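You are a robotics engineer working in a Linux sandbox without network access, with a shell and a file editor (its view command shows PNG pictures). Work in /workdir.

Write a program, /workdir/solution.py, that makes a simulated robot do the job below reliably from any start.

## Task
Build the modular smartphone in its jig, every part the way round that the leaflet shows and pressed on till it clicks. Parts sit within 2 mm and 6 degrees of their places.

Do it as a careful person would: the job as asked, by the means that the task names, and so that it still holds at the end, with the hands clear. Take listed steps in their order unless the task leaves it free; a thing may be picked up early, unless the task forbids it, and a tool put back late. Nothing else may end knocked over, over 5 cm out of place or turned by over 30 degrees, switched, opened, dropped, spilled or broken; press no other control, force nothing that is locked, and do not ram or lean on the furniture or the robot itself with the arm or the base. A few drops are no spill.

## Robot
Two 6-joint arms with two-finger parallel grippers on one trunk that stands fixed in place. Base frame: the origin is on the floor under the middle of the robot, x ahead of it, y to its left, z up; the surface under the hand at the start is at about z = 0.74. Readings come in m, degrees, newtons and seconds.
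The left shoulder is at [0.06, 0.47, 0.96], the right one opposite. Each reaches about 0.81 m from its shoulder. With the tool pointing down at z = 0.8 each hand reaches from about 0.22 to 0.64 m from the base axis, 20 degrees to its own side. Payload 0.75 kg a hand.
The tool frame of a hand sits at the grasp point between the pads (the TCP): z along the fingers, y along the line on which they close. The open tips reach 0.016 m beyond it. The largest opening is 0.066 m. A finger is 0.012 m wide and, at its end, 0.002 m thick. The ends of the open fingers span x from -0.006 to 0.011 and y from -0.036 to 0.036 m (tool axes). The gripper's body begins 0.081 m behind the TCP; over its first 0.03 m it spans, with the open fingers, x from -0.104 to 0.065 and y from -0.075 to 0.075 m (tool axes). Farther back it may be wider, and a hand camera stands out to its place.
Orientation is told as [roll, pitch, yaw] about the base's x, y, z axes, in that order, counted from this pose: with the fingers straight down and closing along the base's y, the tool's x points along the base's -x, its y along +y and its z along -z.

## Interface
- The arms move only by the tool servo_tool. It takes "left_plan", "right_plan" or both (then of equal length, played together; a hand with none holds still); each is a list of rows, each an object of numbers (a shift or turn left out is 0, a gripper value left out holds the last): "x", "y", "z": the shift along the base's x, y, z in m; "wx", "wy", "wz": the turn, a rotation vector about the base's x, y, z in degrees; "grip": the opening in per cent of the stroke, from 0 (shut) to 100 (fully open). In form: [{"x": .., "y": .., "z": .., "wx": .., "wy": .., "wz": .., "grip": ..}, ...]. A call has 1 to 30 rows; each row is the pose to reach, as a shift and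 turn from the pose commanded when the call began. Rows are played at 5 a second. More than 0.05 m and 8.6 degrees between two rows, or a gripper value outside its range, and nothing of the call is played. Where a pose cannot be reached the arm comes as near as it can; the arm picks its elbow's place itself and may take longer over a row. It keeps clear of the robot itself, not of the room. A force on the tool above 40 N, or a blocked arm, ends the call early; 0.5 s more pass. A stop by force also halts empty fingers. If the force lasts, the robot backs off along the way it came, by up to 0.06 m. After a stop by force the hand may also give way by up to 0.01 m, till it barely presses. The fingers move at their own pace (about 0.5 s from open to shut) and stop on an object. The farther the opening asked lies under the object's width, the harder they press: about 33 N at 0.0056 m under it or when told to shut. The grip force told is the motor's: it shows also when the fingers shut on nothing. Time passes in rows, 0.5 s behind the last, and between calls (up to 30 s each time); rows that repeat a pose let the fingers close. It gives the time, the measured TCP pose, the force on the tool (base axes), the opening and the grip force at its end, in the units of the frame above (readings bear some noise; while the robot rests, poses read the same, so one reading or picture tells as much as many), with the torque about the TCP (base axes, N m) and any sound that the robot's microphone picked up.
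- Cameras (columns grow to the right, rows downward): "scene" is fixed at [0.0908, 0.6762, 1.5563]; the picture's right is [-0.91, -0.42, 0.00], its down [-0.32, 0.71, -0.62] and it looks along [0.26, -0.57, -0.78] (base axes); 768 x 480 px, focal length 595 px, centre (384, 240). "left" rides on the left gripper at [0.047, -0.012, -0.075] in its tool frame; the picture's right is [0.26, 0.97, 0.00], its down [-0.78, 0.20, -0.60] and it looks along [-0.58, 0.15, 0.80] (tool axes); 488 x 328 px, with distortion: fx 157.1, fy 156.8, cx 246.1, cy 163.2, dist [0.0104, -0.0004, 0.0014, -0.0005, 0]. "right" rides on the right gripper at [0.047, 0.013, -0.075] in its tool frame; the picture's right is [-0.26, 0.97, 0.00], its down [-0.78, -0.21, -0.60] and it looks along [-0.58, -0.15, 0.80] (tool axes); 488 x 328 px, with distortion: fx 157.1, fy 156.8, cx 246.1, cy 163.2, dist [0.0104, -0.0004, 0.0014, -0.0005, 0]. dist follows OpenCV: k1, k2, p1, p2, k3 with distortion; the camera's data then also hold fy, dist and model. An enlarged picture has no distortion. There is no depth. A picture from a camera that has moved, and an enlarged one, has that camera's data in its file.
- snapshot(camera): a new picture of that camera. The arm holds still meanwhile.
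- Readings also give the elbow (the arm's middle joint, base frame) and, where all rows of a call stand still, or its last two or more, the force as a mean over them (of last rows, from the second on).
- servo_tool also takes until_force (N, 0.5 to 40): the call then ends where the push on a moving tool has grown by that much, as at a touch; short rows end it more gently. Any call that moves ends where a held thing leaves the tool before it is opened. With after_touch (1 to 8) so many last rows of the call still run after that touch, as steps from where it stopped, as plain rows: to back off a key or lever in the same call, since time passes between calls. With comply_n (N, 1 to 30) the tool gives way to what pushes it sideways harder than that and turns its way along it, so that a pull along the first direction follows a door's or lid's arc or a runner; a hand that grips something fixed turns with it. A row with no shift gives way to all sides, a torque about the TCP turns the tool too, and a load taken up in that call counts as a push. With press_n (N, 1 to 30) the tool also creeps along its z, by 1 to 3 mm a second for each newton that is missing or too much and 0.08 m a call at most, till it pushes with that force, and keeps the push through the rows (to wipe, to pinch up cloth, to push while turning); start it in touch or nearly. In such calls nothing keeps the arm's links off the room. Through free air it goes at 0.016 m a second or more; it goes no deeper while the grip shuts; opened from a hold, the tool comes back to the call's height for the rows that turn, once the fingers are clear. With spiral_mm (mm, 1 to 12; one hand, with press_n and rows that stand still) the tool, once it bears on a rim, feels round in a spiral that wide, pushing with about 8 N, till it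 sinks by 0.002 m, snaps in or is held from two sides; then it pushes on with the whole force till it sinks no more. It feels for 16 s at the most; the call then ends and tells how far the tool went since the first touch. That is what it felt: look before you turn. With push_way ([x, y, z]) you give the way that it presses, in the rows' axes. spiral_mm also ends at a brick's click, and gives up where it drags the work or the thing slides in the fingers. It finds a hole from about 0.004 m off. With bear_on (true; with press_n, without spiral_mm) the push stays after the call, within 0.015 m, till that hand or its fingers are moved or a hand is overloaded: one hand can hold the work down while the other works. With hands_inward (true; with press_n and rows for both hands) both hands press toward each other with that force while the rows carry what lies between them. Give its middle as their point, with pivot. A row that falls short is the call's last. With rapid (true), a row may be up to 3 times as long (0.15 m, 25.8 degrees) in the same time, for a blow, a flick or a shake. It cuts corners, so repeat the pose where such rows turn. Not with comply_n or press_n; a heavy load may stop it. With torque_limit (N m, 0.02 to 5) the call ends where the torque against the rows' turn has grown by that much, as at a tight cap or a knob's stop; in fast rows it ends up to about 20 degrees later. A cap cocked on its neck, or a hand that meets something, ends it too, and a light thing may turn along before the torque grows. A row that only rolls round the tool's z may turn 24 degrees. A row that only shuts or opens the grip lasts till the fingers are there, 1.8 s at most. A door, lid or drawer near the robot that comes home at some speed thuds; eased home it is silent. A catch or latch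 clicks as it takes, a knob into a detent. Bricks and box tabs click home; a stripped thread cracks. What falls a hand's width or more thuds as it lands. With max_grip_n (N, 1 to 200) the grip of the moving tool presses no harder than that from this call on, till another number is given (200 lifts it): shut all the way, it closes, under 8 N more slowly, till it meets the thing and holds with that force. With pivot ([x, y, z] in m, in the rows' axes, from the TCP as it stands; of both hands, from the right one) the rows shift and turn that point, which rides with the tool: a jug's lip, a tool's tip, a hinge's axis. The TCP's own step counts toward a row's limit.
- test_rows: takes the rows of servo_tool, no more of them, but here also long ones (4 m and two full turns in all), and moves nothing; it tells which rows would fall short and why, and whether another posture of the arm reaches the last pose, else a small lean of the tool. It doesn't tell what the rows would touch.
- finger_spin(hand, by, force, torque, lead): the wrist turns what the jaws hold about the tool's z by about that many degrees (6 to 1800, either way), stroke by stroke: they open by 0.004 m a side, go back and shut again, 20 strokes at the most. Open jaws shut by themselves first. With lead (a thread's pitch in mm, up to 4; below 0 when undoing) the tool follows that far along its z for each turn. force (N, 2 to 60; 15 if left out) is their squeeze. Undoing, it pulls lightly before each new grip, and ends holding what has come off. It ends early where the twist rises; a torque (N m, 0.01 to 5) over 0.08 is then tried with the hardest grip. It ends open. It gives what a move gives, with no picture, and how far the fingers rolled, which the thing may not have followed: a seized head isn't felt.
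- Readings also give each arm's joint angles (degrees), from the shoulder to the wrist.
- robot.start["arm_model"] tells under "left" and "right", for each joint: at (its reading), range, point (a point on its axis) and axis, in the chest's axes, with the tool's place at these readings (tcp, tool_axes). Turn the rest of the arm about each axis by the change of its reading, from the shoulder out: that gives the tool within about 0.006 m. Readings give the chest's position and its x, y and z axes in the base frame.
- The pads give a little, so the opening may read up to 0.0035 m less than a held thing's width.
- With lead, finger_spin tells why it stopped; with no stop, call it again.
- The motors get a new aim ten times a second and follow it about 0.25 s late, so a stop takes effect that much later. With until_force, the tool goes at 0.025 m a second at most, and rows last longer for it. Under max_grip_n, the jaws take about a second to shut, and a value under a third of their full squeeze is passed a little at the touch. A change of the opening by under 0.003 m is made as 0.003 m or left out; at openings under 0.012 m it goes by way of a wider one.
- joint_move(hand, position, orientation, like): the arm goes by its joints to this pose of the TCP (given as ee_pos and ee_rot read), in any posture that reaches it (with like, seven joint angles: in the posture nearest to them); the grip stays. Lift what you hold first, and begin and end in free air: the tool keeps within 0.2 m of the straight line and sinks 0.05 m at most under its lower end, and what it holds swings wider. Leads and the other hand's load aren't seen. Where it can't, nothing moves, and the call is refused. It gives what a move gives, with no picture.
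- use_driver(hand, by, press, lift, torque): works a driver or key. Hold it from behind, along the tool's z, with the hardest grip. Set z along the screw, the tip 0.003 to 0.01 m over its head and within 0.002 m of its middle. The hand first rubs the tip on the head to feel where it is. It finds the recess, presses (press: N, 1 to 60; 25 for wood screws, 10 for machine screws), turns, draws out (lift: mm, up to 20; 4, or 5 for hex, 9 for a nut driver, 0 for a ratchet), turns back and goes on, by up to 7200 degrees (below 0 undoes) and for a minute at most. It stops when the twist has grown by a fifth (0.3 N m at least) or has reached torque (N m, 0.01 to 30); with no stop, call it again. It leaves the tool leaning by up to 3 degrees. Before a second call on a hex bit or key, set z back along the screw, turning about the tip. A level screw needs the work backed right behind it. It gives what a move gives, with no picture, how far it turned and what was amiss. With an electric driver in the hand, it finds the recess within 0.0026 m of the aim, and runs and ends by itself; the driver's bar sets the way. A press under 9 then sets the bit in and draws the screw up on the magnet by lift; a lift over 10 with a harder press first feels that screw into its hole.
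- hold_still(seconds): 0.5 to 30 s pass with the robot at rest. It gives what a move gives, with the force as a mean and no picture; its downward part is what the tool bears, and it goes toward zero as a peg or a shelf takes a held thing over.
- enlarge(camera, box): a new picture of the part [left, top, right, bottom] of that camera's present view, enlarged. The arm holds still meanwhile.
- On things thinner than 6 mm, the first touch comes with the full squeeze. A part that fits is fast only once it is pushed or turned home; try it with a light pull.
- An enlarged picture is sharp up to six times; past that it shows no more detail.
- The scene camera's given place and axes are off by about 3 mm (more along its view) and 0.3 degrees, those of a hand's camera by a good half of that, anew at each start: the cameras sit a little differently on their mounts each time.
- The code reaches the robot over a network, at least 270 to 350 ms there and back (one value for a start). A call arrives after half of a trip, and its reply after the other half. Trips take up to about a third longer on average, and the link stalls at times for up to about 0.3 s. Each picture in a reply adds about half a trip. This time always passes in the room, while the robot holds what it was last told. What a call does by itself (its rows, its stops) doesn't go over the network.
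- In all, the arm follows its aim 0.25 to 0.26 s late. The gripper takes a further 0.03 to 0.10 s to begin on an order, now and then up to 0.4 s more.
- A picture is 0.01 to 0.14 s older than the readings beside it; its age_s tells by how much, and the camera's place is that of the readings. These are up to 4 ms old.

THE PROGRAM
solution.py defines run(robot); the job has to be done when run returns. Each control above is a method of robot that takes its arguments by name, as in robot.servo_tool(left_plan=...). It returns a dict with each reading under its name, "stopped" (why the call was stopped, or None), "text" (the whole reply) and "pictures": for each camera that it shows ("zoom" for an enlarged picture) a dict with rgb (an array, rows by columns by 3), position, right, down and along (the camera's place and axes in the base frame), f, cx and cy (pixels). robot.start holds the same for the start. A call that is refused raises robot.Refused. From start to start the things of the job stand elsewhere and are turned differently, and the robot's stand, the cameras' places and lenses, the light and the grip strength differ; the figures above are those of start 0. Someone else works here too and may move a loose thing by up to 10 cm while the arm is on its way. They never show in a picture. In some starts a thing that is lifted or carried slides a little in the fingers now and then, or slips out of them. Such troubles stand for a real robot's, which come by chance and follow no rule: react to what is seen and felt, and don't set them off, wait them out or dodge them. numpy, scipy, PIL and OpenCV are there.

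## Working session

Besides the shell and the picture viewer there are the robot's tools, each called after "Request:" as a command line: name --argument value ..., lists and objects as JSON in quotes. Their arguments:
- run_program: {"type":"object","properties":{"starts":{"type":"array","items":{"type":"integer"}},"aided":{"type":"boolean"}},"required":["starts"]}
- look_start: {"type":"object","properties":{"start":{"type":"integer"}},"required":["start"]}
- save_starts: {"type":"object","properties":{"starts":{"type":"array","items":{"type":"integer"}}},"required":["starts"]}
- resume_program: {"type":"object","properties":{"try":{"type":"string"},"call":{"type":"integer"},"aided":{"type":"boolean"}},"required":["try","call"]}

Start 0 reads:
time: 0.0
left_ee_pos: [0.2683, 0.1099, 1.0765]
left_ee_rot: [1.0, 0.6, -0.2]
left_wrist_force: [-0.3, 0.0, 0.0]
left_wrist_torque: [-0.01, -0.01, 0.0]
left_grip_width: 0.0659
left_grasp_force: 0.1
left_joint angles: [59.9, 12.4, 0.0, 70.7, 0.1, 98.1, 59.6]
left_elbow: [0.1211, 0.364, 1.24]
right_ee_pos: [0.278, -0.0781, 1.0649]
right_ee_rot: [-0.9, 0.7, 0.5]
right_wrist_force: [-0.7, -0.1, 0.1]
right_wrist_torque: [-0.02, -0.02, -0.05]
right_grip_width: 0.0659
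right_grasp_force: 0.0
right_joint angles: [60.9, 19.2, 0.0, 62.9, 0.2, 99.0, 60.4]
right_elbow: [0.136, -0.3349, 1.224]
chest position: [-0.0001, -0.0, 0.9601]
chest axes: [[1.0, 0.0, 0.0], [0.0, 1.0, 0.0], [0.0, 0.0, 1.0]]
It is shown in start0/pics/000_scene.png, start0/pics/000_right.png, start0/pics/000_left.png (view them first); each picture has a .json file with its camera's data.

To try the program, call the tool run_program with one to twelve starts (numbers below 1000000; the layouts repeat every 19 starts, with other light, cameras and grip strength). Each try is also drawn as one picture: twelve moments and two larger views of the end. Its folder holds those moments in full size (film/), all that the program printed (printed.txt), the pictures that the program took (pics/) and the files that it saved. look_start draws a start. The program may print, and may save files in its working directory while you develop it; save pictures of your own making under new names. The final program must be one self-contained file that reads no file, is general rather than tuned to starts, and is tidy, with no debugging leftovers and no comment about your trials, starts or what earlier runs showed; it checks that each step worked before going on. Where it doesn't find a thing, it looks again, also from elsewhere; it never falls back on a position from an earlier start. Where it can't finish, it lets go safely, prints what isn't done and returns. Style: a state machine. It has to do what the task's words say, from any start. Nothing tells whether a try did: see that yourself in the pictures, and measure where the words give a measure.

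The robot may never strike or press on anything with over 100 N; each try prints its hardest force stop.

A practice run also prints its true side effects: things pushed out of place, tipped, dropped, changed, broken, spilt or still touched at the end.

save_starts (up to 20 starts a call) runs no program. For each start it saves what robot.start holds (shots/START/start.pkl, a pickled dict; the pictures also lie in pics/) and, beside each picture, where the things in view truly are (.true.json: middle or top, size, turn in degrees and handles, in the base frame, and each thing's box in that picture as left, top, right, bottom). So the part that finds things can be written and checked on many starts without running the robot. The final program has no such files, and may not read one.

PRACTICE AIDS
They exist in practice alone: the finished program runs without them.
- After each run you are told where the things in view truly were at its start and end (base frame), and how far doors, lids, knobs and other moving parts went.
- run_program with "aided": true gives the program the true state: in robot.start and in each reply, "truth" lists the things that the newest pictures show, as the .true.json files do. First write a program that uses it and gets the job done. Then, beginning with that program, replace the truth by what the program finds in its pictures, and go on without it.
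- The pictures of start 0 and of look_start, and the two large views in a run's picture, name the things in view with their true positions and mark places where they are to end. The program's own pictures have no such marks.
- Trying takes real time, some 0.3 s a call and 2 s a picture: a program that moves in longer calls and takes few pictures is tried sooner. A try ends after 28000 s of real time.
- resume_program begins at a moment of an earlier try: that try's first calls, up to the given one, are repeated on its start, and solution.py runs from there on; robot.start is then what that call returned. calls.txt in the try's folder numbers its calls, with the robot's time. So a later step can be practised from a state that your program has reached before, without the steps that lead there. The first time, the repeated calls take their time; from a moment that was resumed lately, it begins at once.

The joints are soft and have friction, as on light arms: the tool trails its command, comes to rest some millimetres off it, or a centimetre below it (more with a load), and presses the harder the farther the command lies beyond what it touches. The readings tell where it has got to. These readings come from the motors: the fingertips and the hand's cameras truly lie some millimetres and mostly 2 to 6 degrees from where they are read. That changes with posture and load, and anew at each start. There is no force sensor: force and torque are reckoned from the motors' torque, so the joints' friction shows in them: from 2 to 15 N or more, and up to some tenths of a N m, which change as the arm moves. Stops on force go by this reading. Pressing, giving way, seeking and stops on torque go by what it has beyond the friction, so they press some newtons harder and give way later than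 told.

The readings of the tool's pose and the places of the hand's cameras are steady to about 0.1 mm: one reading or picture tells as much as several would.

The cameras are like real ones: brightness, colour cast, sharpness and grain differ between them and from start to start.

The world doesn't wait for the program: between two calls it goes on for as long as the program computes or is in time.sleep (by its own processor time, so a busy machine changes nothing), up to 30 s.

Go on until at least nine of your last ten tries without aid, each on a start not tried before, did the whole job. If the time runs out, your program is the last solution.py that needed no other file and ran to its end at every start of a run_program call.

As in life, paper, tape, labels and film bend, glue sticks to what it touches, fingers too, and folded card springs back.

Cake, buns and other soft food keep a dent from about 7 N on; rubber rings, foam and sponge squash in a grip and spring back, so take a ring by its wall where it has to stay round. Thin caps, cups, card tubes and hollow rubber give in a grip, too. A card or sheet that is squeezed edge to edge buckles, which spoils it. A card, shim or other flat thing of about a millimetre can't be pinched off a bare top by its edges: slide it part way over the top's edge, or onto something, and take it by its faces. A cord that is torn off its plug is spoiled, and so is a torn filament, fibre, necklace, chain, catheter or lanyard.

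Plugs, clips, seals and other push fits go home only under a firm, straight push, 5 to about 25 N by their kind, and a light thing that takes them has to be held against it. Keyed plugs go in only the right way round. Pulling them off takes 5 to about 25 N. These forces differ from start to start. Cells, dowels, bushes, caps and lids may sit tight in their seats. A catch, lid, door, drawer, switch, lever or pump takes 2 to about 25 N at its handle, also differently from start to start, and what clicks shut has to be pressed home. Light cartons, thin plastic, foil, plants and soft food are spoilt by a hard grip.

```bash
cd /workdir; ls -laR . | head -50; cat start0/pics/*.json; nproc; free -g; python3 -V
```

```text
.:
total 16
drwxr-xr-x  4 agent agent 4096 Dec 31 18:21 .
drwxr-xr-x 22 root  root  4096 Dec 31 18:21 ..
drwxr-xr-x  2 agent agent 4096 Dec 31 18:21 pics
drwxr-xr-x  3 agent agent 4096 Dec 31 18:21 start0

./pics:
total 8
drwxr-xr-x 2 agent agent 4096 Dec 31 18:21 .
drwxr-xr-x 4 agent agent 4096 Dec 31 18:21 ..

./start0:
total 12
drwxr-xr-x 3 agent agent 4096 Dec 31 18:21 .
drwxr-xr-x 4 agent agent 4096 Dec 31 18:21 ..
drwxr-xr-x 2 agent agent 4096 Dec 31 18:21 pics

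./start0/pics:
total 1008
drwxr-xr-x 2 agent agent   4096 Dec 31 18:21 .
drwxr-xr-x 3 agent agent   4096 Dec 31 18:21 ..
-rw-r--r-- 1 agent agent    273 Jan  1  1970 000_left.json
-rw-r--r-- 1 agent agent 213244 Jan  1  1970 000_left.png
-rw-r--r-- 1 agent agent    279 Jan  1  1970 000_right.json
-rw-r--r-- 1 agent agent 268167 Jan  1  1970 000_right.png
-rw-r--r-- 1 agent agent    199 Jan  1  1970 000_scene.json
-rw-r--r-- 1 agent agent 521823 Jan  1  1970 000_scene.png
{"position": [0.2215, 0.0967, 1.1521], "right": [-0.2501, 0.968, 0.02], "down": [0.7833, 0.1901, 0.5919], "along": [0.5692, 0.1638, -0.8057], "f": 157.1, "cx": 246.1, "cy": 163.2, "fy": 156.8, "dist": [0.0104, -0.0004, 0.0014, -0.0005, 0], "model": "radial", "age_s": 0.05}{"position": [0.2323, -0.0644, 1.1411], "right": [0.2493, 0.9683, -0.0183], "down": [0.7835, -0.1906, 0.5915], "along": [0.5693, -0.1619, -0.806], "f": 157.1, "cx": 246.1, "cy": 163.2, "fy": 156.8, "dist": [0.0104, -0.0004, 0.0014, -0.0005, 0], "model": "radial", "age_s": 0.044}{"position": [0.0908, 0.6762, 1.5563], "right": [-0.9097, -0.4153, 0.0], "down": [-0.3243, 0.7102, -0.6248], "along": [0.2595, -0.5684, -0.7807], "f": 594.9, "cx": 384.0, "cy": 240.0, "age_s": 0.021}2
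               total        used        free      shared  buff/cache   available
Mem:               3           0           3           0           0           3
Swap:              0           0           0
Python 3.13.15
```

View /workdir/start0/pics/000_scene.png

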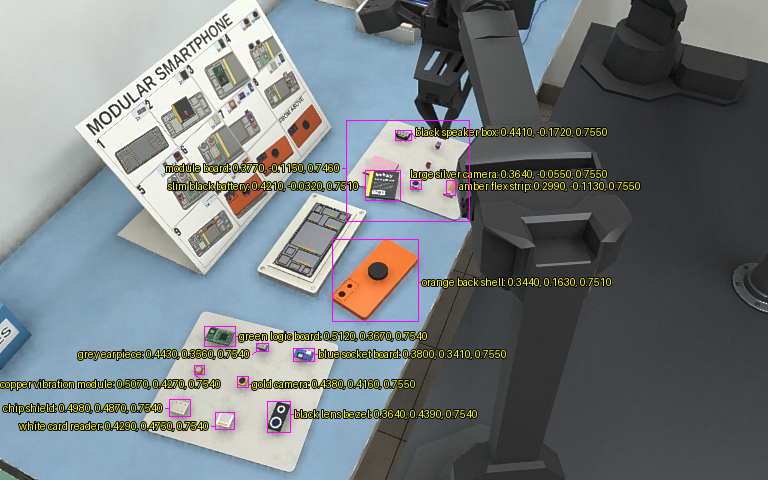

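View /workdir/start0/pics/000_right.png

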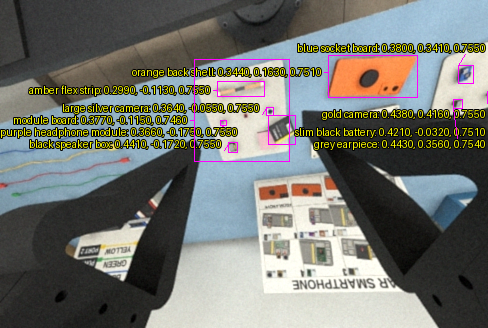

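View /workdir/start0/pics/000_left.png

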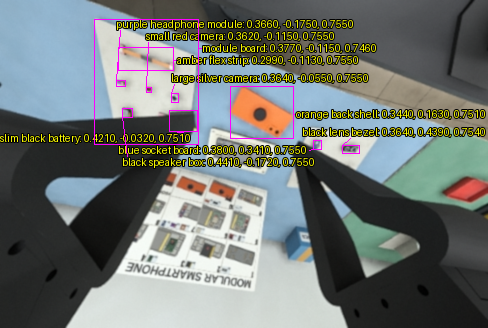

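Request:
save_starts --starts '[0,1,2,3,4,5,6,7,8,9,10,11,12,13,14,15,16,17,18]'

```text
shots/0: start.pkl, pics/000_scene.true.json, pics/000_right.true.json, pics/000_left.true.json
shots/1: start.pkl, pics/000_scene.true.json, pics/000_right.true.json, pics/000_left.true.json
shots/2: start.pkl, pics/000_scene.true.json, pics/000_right.true.json, pics/000_left.true.json
shots/3: start.pkl, pics/000_scene.true.json, pics/000_right.true.json, pics/000_left.true.json
shots/4: start.pkl, pics/000_scene.true.json, pics/000_right.true.json, pics/000_left.true.json
shots/5: start.pkl, pics/000_scene.true.json, pics/000_right.true.json, pics/000_left.true.json
shots/6: start.pkl, pics/000_scene.true.json, pics/000_right.true.json, pics/000_left.true.json
shots/7: start.pkl, pics/000_scene.true.json, pics/000_right.true.json, pics/000_left.true.json
shots/8: start.pkl, pics/000_scene.true.json, pics/000_right.true.json, pics/000_left.true.json
shots/9: start.pkl, pics/000_scene.true.json, pics/000_right.true.json, pics/000_left.true.json
shots/10: start.pkl, pics/000_scene.true.json, pics/000_right.true.json, pics/000_left.true.json
shots/11: start.pkl, pics/000_scene.true.json, pics/000_right.true.json, pics/000_left.true.json
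shots/12: start.pkl, pics/000_scene.true.json, pics/000_right.true.json, pics/000_left.true.json
shots/13: start.pkl, pics/000_scene.true.json, pics/000_right.true.json, pics/000_left.true.json
shots/14: start.pkl, pics/000_scene.true.json, pics/000_right.true.json, pics/000_left.true.json
shots/15: start.pkl, pics/000_scene.true.json, pics/000_right.true.json, pics/000_left.true.json
shots/16: start.pkl, pics/000_scene.true.json, pics/000_right.true.json, pics/000_left.true.json
shots/17: start.pkl, pics/000_scene.true.json, pics/000_right.true.json, pics/000_left.true.json
shots/18: start.pkl, pics/000_scene.true.json, pics/000_right.true.json, pics/000_left.true.json
```

Request:
look_start --start 1

```text
time: 0.0
left_ee_pos: [0.4165, 0.2939, 1.0396]
left_ee_rot: [0.6, 1.0, -0.1]
left_wrist_force: [0.1, 0.2, -0.8]
left_wrist_torque: [0.01, -0.02, -0.02]
left_grip_width: 0.066
left_grasp_force: 0.0
left_joint angles: [26.3, 8.2, 0.0, 83.5, -0.1, 89.5, 26.1]
left_elbow: [0.1508, 0.425, 1.2481]
right_ee_pos: [0.3446, -0.0724, 0.9947]
right_ee_rot: [-1.0, 0.8, 0.4]
right_wrist_force: [-0.9, 0.1, -0.9]
right_wrist_torque: [-0.02, -0.01, -0.03]
right_grip_width: 0.066
right_grasp_force: 0.1
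right_joint angles: [54.4, 28.0, 0.0, 62.4, 0.1, 90.9, 53.9]
right_elbow: [0.173, -0.3129, 1.1971]
chest position: [0.0, -0.0, 0.9599]
chest axes: [[1.0, -0.0002, 0.0], [0.0002, 1.0, 0.0], [0.0, 0.0, 1.0]]
pictures: runs/002_start1/pics/000_scene.png, runs/002_start1/pics/000_right.png, runs/002_start1/pics/000_left.png
```

```bash
cd /workdir; ls -R shots/0 runs; cat shots/0/pics/000_scene.true.json; echo; python3 -c "
import pickle
d=pickle.load(open('shots/0/start.pkl','rb'))
for k,v in d.items():
    if k=='pictures':
        for c,p in v.items():
            print(c,{a:(b.shape if a=='rgb' else b) for a,b in p.items()})
    else: print(k,repr(v))
"; pip list 2>/dev/null
```

```text
runs:
002_start1

runs/002_start1:
pics

runs/002_start1/pics:
000_left.json
000_left.png
000_right.json
000_right.png
000_scene.json
000_scene.png

shots/0:
pics
start.pkl

shots/0/pics:
000_left.json
000_left.png
000_left.true.json
000_right.json
000_right.png
000_right.true.json
000_scene.json
000_scene.png
000_scene.true.json
{"time_s": 0.0, "things": [{"name": "slim black battery", "centre": [0.421, -0.032, 0.751], "size": [0.056, 0.06, 0.006], "yaw": -166.0, "tilt": 13, "foot_top_z": [0.74, 0.762], "box": [365, 170, 400, 200]}, {"name": "green logic board", "centre": [0.512, 0.367, 0.754], "size": [0.024, 0.04, 0.005], "yaw": -81.0, "tilt": 0, "foot_top_z": [0.752, 0.757], "box": [204, 326, 235, 346]}, {"name": "blue socket board", "centre": [0.38, 0.341, 0.755], "size": [0.015, 0.028, 0.006], "yaw": -81.0, "tilt": 0, "foot_top_z": [0.752, 0.758], "box": [293, 348, 314, 361]}, {"name": "large silver camera", "centre": [0.364, -0.055, 0.755], "size": [0.015, 0.015, 0.007], "yaw": -91.0, "tilt": 0, "foot_top_z": [0.752, 0.759], "box": [410, 180, 421, 189]}, {"name": "gold camera", "centre":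 [0.438, 0.416, 0.755], "size": [0.012, 0.012, 0.006], "yaw": -81.0, "tilt": 0, "foot_top_z": [0.752, 0.758], "box": [237, 376, 248, 387]}, {"name": "small red camera", "centre": [0.362, -0.115, 0.755], "size": [0.009, 0.009, 0.006], "yaw": -91.0, "tilt": 0, "foot_top_z": [0.752, 0.758]}, {"name": "grey earpiece", "centre": [0.443, 0.356, 0.754], "size": [0.008, 0.016, 0.005], "yaw": -81.0, "tilt": 0, "foot_top_z": [0.752, 0.757], "box": [256, 343, 268, 351]}, {"name": "black speaker box", "centre": [0.441, -0.172, 0.755], "size": [0.018, 0.028, 0.006], "yaw": -91.0, "tilt": 0, "foot_top_z": [0.752, 0.757], "box": [395, 130, 411, 140]}, {"name": "white card reader", "centre": [0.429, 0.475, 0.754], "size": [0.018, 0.02, 0.004], "yaw": -81.0, "tilt": 0, "foot_top_z": [0.752, 0.756], "box": [215, 412, 234, 429]}, {"name": "purple headphone module", "centre": [0.366, -0.175, 0.755], "size": [0.014, 0.008, 0.006], "yaw": -91.0, "tilt": 0, "foot_top_z": [0.752, 0.757]}, {"name": "copper vibration module", "centre": [0.507, 0.427, 0.754], "size": [0.011, 0.011, 0.004], "yaw": -81.0, "tilt": 0, "foot_top_z": [0.752, 0.756], "box": [194, 365, 204, 374]}, {"name": "chip shield", "centre": [0.498, 0.487, 0.754], "size": [0.018, 0.022, 0.004], "yaw": -81.0, "tilt": 0, "foot_top_z": [0.752, 0.756], "box": [169, 399, 190, 416]}, {"name": "amber flex strip", "centre": [0.299, -0.113, 0.755], "size": [0.107, 0.007, 0.006], "yaw": -91.0, "tilt": 0, "foot_top_z": [0.752, 0.758], "box": [446, 180, 455, 195]}, {"name": "orange back shell", "centre": [0.344, 0.163, 0.751], "size": [0.152, 0.072, 0.022], "yaw": -102.0, "tilt": 0, "foot_top_z": [0.74, 0.762], "box": [332, 239, 418, 321]}, {"name": "black lens bezel", "centre": [0.364, 0.439, 0.754], "size": [0.04, 0.02, 0.004], "yaw": -81.0,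 "tilt": 0, "foot_top_z": [0.752, 0.756], "box": [267, 401, 290, 432]}, {"name": "module board", "centre": [0.377, -0.115, 0.746], "size": [0.2, 0.23, 0.012], "yaw": -91.0, "tilt": 0, "foot_top_z": [0.74, 0.752], "box": [346, 120, 469, 221]}]}
stopped None
text 'time: 0.0\nleft_ee_pos: [0.2683, 0.1099, 1.0765]\nleft_ee_rot: [1.0, 0.6, -0.2]\nleft_wrist_force: [-0.3, 0.0, 0.0]\nleft_wrist_torque: [-0.01, -0.01, 0.0]\nleft_grip_width: 0.0659\nleft_grasp_force: 0.1\nleft_joint angles: [59.9, 12.4, 0.0, 70.7, 0.1, 98.1, 59.6]\nleft_elbow: [0.1211, 0.364, 1.24]\nright_ee_pos: [0.278, -0.0781, 1.0649]\nright_ee_rot: [-0.9, 0.7, 0.5]\nright_wrist_force: [-0.7, -0.1, 0.1]\nright_wrist_torque: [-0.02, -0.02, -0.05]\nright_grip_width: 0.0659\nright_grasp_force: 0.0\nright_joint angles: [60.9, 19.2, 0.0, 62.9, 0.2, 99.0, 60.4]\nright_elbow: [0.136, -0.3349, 1.224]\nchest position: [-0.0001, -0.0, 0.9601]\nchest axes: [[1.0, 0.0, 0.0], [0.0, 1.0, 0.0], [0.0, 0.0, 1.0]]'
time 0.0
left_ee_pos [0.2683, 0.1099, 1.0765]
left_ee_rot [1.0, 0.6, -0.2]
left_wrist_force [-0.3, 0.0, 0.0]
left_wrist_torque [-0.01, -0.01, 0.0]
left_grip_width 0.0659
left_grasp_force 0.1
left_joint angles [59.9, 12.4, 0.0, 70.7, 0.1, 98.1, 59.6]
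left_elbow [0.1211, 0.364, 1.24]
right_ee_pos [0.278, -0.0781, 1.0649]
right_ee_rot [-0.9, 0.7, 0.5]
right_wrist_force [-0.7, -0.1, 0.1]
right_wrist_torque [-0.02, -0.02, -0.05]
right_grip_width 0.0659
right_grasp_force 0.0
right_joint angles [60.9, 19.2, 0.0, 62.9, 0.2, 99.0, 60.4]
right_elbow [0.136, -0.3349, 1.224]
chest position [-0.0001, -0.0, 0.9601]
chest axes [[1.0, 0.0, 0.0], [0.0, 1.0, 0.0], [0.0, 0.0, 1.0]]
scene {'position': array([0.0908, 0.6762, 1.5563]), 'right': array([-0.9097, -0.4153,  0.    ]), 'down': array([-0.3243,  0.7102, -0.6248]), 'along': array([ 0.2595, -0.5684, -0.7807]), 'f': 594.9, 'cx': 384.0, 'cy': 240.0, 'age_s': 0.021, 'rgb': (480, 768, 3)}
right {'position': array([ 0.2323, -0.0644,  1.1411]), 'right': array([ 0.2493,  0.9683, -0.0183]), 'down': array([ 0.7835, -0.1906,  0.5915]), 'along': array([ 0.5693, -0.1619, -0.806 ]), 'f': 157.1, 'cx': 246.1, 'cy': 163.2, 'fy': 156.8, 'dist': array([ 0.0104, -0.0004,  0.0014, -0.0005,  0.    ]), 'model': 'radial', 'age_s': 0.044, 'rgb': (328, 488, 3)}
left {'position': array([0.2215, 0.0967, 1.1521]), 'right': array([-0.2501,  0.968 ,  0.02  ]), 'down': array([0.7833, 0.1901, 0.5919]), 'along': array([ 0.5692,  0.1638, -0.8057]), 'f': 157.1, 'cx': 246.1, 'cy': 163.2, 'fy': 156.8, 'dist': array([ 0.0104, -0.0004,  0.0014, -0.0005,  0.    ]), 'model': 'radial', 'age_s': 0.05, 'rgb': (328, 488, 3)}
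arm_model {'left': {'at': [59.93, 12.39, 0.0, 70.74, 0.08, 98.08, 59.65], 'range': [[-175.0, 175.0], [-104.0, 70.0], [0.0, 0.0], [2.0, 178.0], [-175.0, 175.0], [-105.0, 126.0], [-175.0, 175.0]], 'point': [[0.06, 0.47, -0.048], [0.06, 0.47, 0.0], [0.06, 0.47, 0.0], [0.1214, 0.3639, 0.2802], [0.2209, 0.1921, 0.3041], [0.2706, 0.1062, 0.3161], [0.2694, 0.108, 0.2114]], 'axis': [[0.0, 0.0, -1.0], [0.8654, 0.501, 0.0], [0.0, 0.0, 0.0], [0.8654, 0.501, 0.0], [-0.4974, 0.8592, -0.1196], [0.8655, 0.5008, -0.0014], [0.0119, -0.0176, 0.9998]], 'slides': [False, False, False, False, False, False, False], 'tcp': [0.2683, 0.1097, 0.1164], 'tool_axes': [[-0.9999, 0.0043, 0.0111], [0.0045, 0.9998, 0.0176], [-0.0111, 0.0176, -0.9998]]}, 'right': {'at': [60.85, 19.25, 0.0, 62.92, 0.16, 98.99, 60.37], 'range': [[-175.0, 175.0], [-104.0, 70.0], [0.0, 0.0], [2.0, 178.0], [-175.0, 175.0], [-105.0, 126.0], [-175.0, 175.0]], 'point': [[0.06, -0.47, -0.0481], [0.06, -0.47, 0.0], [0.06, -0.47, 0.0], [0.1355, -0.3345, 0.2636], [0.232, -0.1615, 0.2909], [0.2803, -0.075, 0.3045], [0.279, -0.0767, 0.1998]], 'axis': [[0.0, 0.0, 1.0], [-0.8734, 0.487, 0.0], [0.0, 0.0, 0.0], [-0.8734, 0.487, 0.0], [0.4825, 0.8652, 0.1364], [-0.8736, 0.4867, 0.0028], [-0.0123, -0.0162, -0.9998]], 'slides': [False, False, False, False, False, False, False], 'tcp': [0.2779, -0.0782, 0.1048], 'tool_axes': [[-0.9999, -0.0079, 0.0116], [-0.0081, 0.9998, -0.0161], [-0.0115, -0.0162, -0.9998]]}}
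```

View /workdir/runs/002_start1/pics/000_scene.png

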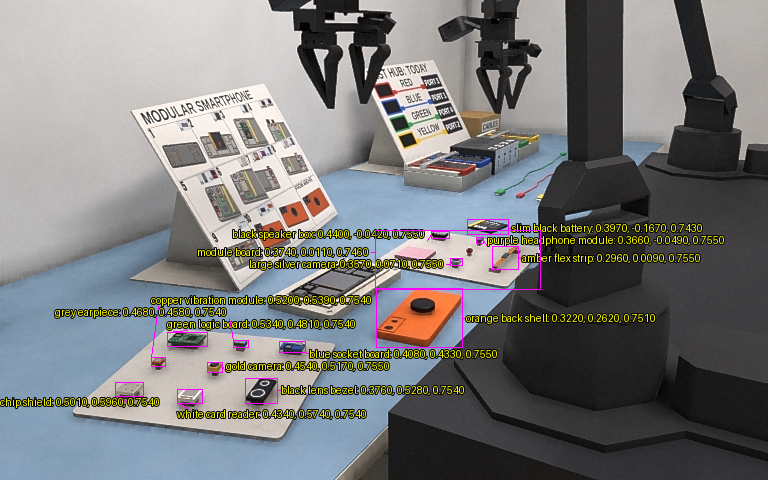

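```bash
cd /workdir; mkdir -p tmp; cat > tmp/mont.py <<'E'
import pickle, numpy as np, cv2
from PIL import Image
ims=[]
for s in range(19):
    d=pickle.load(open(f'shots/{s}/start.pkl','rb'))
    p=d['pictures']['scene']
    im=p['rgb'].copy()
    cv2.putText(im,str(s),(5,25),0,0.9,(255,0,0),2)
    ims.append(im)
    print(s,p['position'],p['along'],p['f'],im.shape,d['left_ee_pos'],d['right_ee_pos'],d['chest position'],d['arm_model']['left']['point'][1],d['arm_model']['right']['point'][1])
ims.append(ims[0]*0)
for k in range(5):
    g=ims[4*k:4*k+4]
    Image.fromarray(np.vstack([np.hstack(g[:2]),np.hstack(g[2:])])).save(f'tmp/m{k}.png')
E
python3 tmp/mont.py; python3 -c "import numpy,scipy,cv2,PIL;print(numpy.__version__,scipy.__version__,cv2.__version__,PIL.__version__)"; python3 -c "import matplotlib"; python3 -c "import torch"; which gcc g++ cc
```

```text
0 [0.0908 0.6762 1.5563] [ 0.2595 -0.5684 -0.7807] 594.9 (480, 768, 3) [0.2683, 0.1099, 1.0765] [0.278, -0.0781, 1.0649] [-0.0001, -0.0, 0.9601] [0.06, 0.47, 0.0] [0.06, -0.47, 0.0]
1 [-0.046   0.9907  1.1291] [ 0.4751 -0.8203 -0.3184] 659.4 (480, 768, 3) [0.4165, 0.2939, 1.0396] [0.3446, -0.0724, 0.9947] [0.0, -0.0, 0.9599] [0.06, 0.47, 0.0] [0.06, -0.47, 0.0]
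2 [-0.0786 -0.2845  1.4516] [ 0.4459  0.5581 -0.6998] 595.6 (480, 768, 3) [0.3628, 0.3677, 0.9958] [0.3502, -0.0011, 0.9555] [-0.0001, -0.0001, 0.9601] [0.06, 0.47, 0.0] [0.06, -0.47, 0.0]
3 [0.1064 0.813  1.4372] [ 0.3294 -0.6753 -0.66  ] 573.5 (480, 768, 3) [0.3126, 0.1667, 1.0689] [0.2707, -0.1, 1.0771] [0.0001, -0.0, 0.9601] [0.06, 0.47, 0.0] [0.06, -0.47, 0.0]
4 [0.1476 0.7852 1.5024] [ 0.3086 -0.601  -0.7372] 570.9 (480, 768, 3) [0.2956, 0.1958, 1.0873] [0.3498, -0.0222, 0.9561] [-0.0001, -0.0001, 0.9601] [0.06, 0.47, 0.0] [0.06, -0.47, 0.0]
5 [0.086  0.7943 1.4979] [ 0.3375 -0.6105 -0.7165] 637.0 (480, 768, 3) [0.3893, 0.2542, 1.0432] [0.3494, -0.0367, 1.0028] [0.0, 0.0, 0.96] [0.06, 0.47, 0.0] [0.06, -0.47, 0.0]
6 [ 0.0481 -0.7015  1.2293] [ 0.428   0.7981 -0.4241] 641.5 (480, 768, 3) [0.2793, 0.0759, 1.0726] [0.3916, -0.3107, 1.0473] [0.0001, 0.0001, 0.96] [0.06, 0.47, 0.0] [0.06, -0.47, 0.0]
7 [-0.0279 -0.3767  1.5378] [ 0.4201  0.4722 -0.7749] 628.8 (480, 768, 3) [0.2819, 0.0674, 1.0698] [0.3572, -0.2162, 1.0613] [-0.0, -0.0, 0.96] [0.06, 0.47, 0.0] [0.06, -0.47, 0.0]
8 [0.1227 0.5479 1.5238] [ 0.3579 -0.5985 -0.7167] 519.9 (480, 768, 3) [0.2822, 0.064, 1.067] [0.3853, -0.2239, 1.04] [0.0001, -0.0001, 0.9599] [0.06, 0.47, 0.0] [0.06, -0.47, 0.0]
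9 [0.2089 0.8134 1.4812] [ 0.2059 -0.6614 -0.7212] 556.2 (480, 768, 3) [0.3097, 0.1723, 1.0769] [0.2798, -0.0719, 1.0858] [-0.0001, 0.0001, 0.96] [0.06, 0.47, 0.0] [0.06, -0.47, 0.0]
10 [ 0.3331 -0.6817  1.1013] [-0.0464  0.9508 -0.3064] 652.0 (480, 768, 3) [0.3916, 0.3085, 1.0146] [0.3504, -0.0276, 0.9559] [0.0002, 0.0, 0.96] [0.06, 0.47, 0.0] [0.06, -0.47, 0.0]
11 [0.1529 0.3903 1.7315] [ 0.205  -0.2766 -0.9389] 513.1 (480, 768, 3) [0.3845, 0.1642, 0.979] [0.3258, -0.1369, 1.0482] [-0.0001, -0.0001, 0.96] [0.06, 0.47, 0.0] [0.06, -0.47, 0.0]
12 [0.0336 0.7458 1.4532] [ 0.4149 -0.5971 -0.6866] 604.6 (480, 768, 3) [0.3207, 0.1495, 1.0602] [0.3272, -0.1328, 1.056] [0.0, -0.0001, 0.9601] [0.06, 0.47, 0.0] [0.06, -0.47, 0.0]
13 [0.1261 0.8761 1.1094] [ 0.2992 -0.9099 -0.2872] 648.9 (480, 768, 3) [0.3518, 0.0206, 0.9898] [0.4044, -0.3223, 1.0856] [-0.0001, -0.0002, 0.96] [0.06, 0.47, 0.0] [0.06, -0.47, 0.0]
14 [0.178  0.134  1.7569] [ 0.2138 -0.1699 -0.962 ] 544.8 (480, 768, 3) [0.3308, 0.1236, 0.9943] [0.3525, -0.2239, 1.0672] [0.0001, -0.0001, 0.9599] [0.06, 0.47, 0.0] [0.06, -0.47, 0.0]
15 [-0.0905  0.7506  1.874 ] [ 0.3133 -0.5213 -0.7938] 659.4 (480, 768, 3) [0.3418, 0.0886, 1.02] [0.2695, -0.1045, 1.0586] [-0.0, -0.0, 0.9601] [0.06, 0.47, 0.0] [0.06, -0.47, 0.0]
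16 [0.0621 0.8773 1.3854] [ 0.409  -0.6841 -0.6039] 657.1 (480, 768, 3) [0.4264, 0.2882, 0.9944] [0.2811, -0.0651, 1.0592] [-0.0, -0.0001, 0.96] [0.06, 0.47, 0.0] [0.06, -0.47, 0.0]
17 [0.2064 0.805  1.344 ] [ 0.198  -0.7949 -0.5736] 558.2 (480, 768, 3) [0.341, 0.0905, 1.0063] [0.3588, -0.2138, 1.0216] [0.0, -0.0, 0.96] [0.06, 0.47, 0.0] [0.06, -0.47, 0.0]
18 [0.0759 0.2088 1.7878] [ 0.2802 -0.0129 -0.9599] 638.6 (480, 768, 3) [0.4483, 0.3623, 1.0184] [0.3508, -0.0147, 0.9561] [-0.0001, -0.0001, 0.96] [0.06, 0.47, 0.0] [0.06, -0.47, 0.0]
2.3.5 1.16.1 4.12.0 12.3.0Traceback (most recent call last):
  File "<string>", line 1, in <module>
    import matplotlib
ModuleNotFoundError: No module named 'matplotlib'
Traceback (most recent call last):
  File "<string>", line 1, in <module>
    import torch
ModuleNotFoundError: No module named 'torch'
which: no gcc in (/usr/local/sbin:/usr/local/bin:/usr/sbin:/usr/bin:/sbin:/bin)
which: no g++ in (/usr/local/sbin:/usr/local/bin:/usr/sbin:/usr/bin:/sbin:/bin)
which: no cc in (/usr/local/sbin:/usr/local/bin:/usr/sbin:/usr/bin:/sbin:/bin)
```

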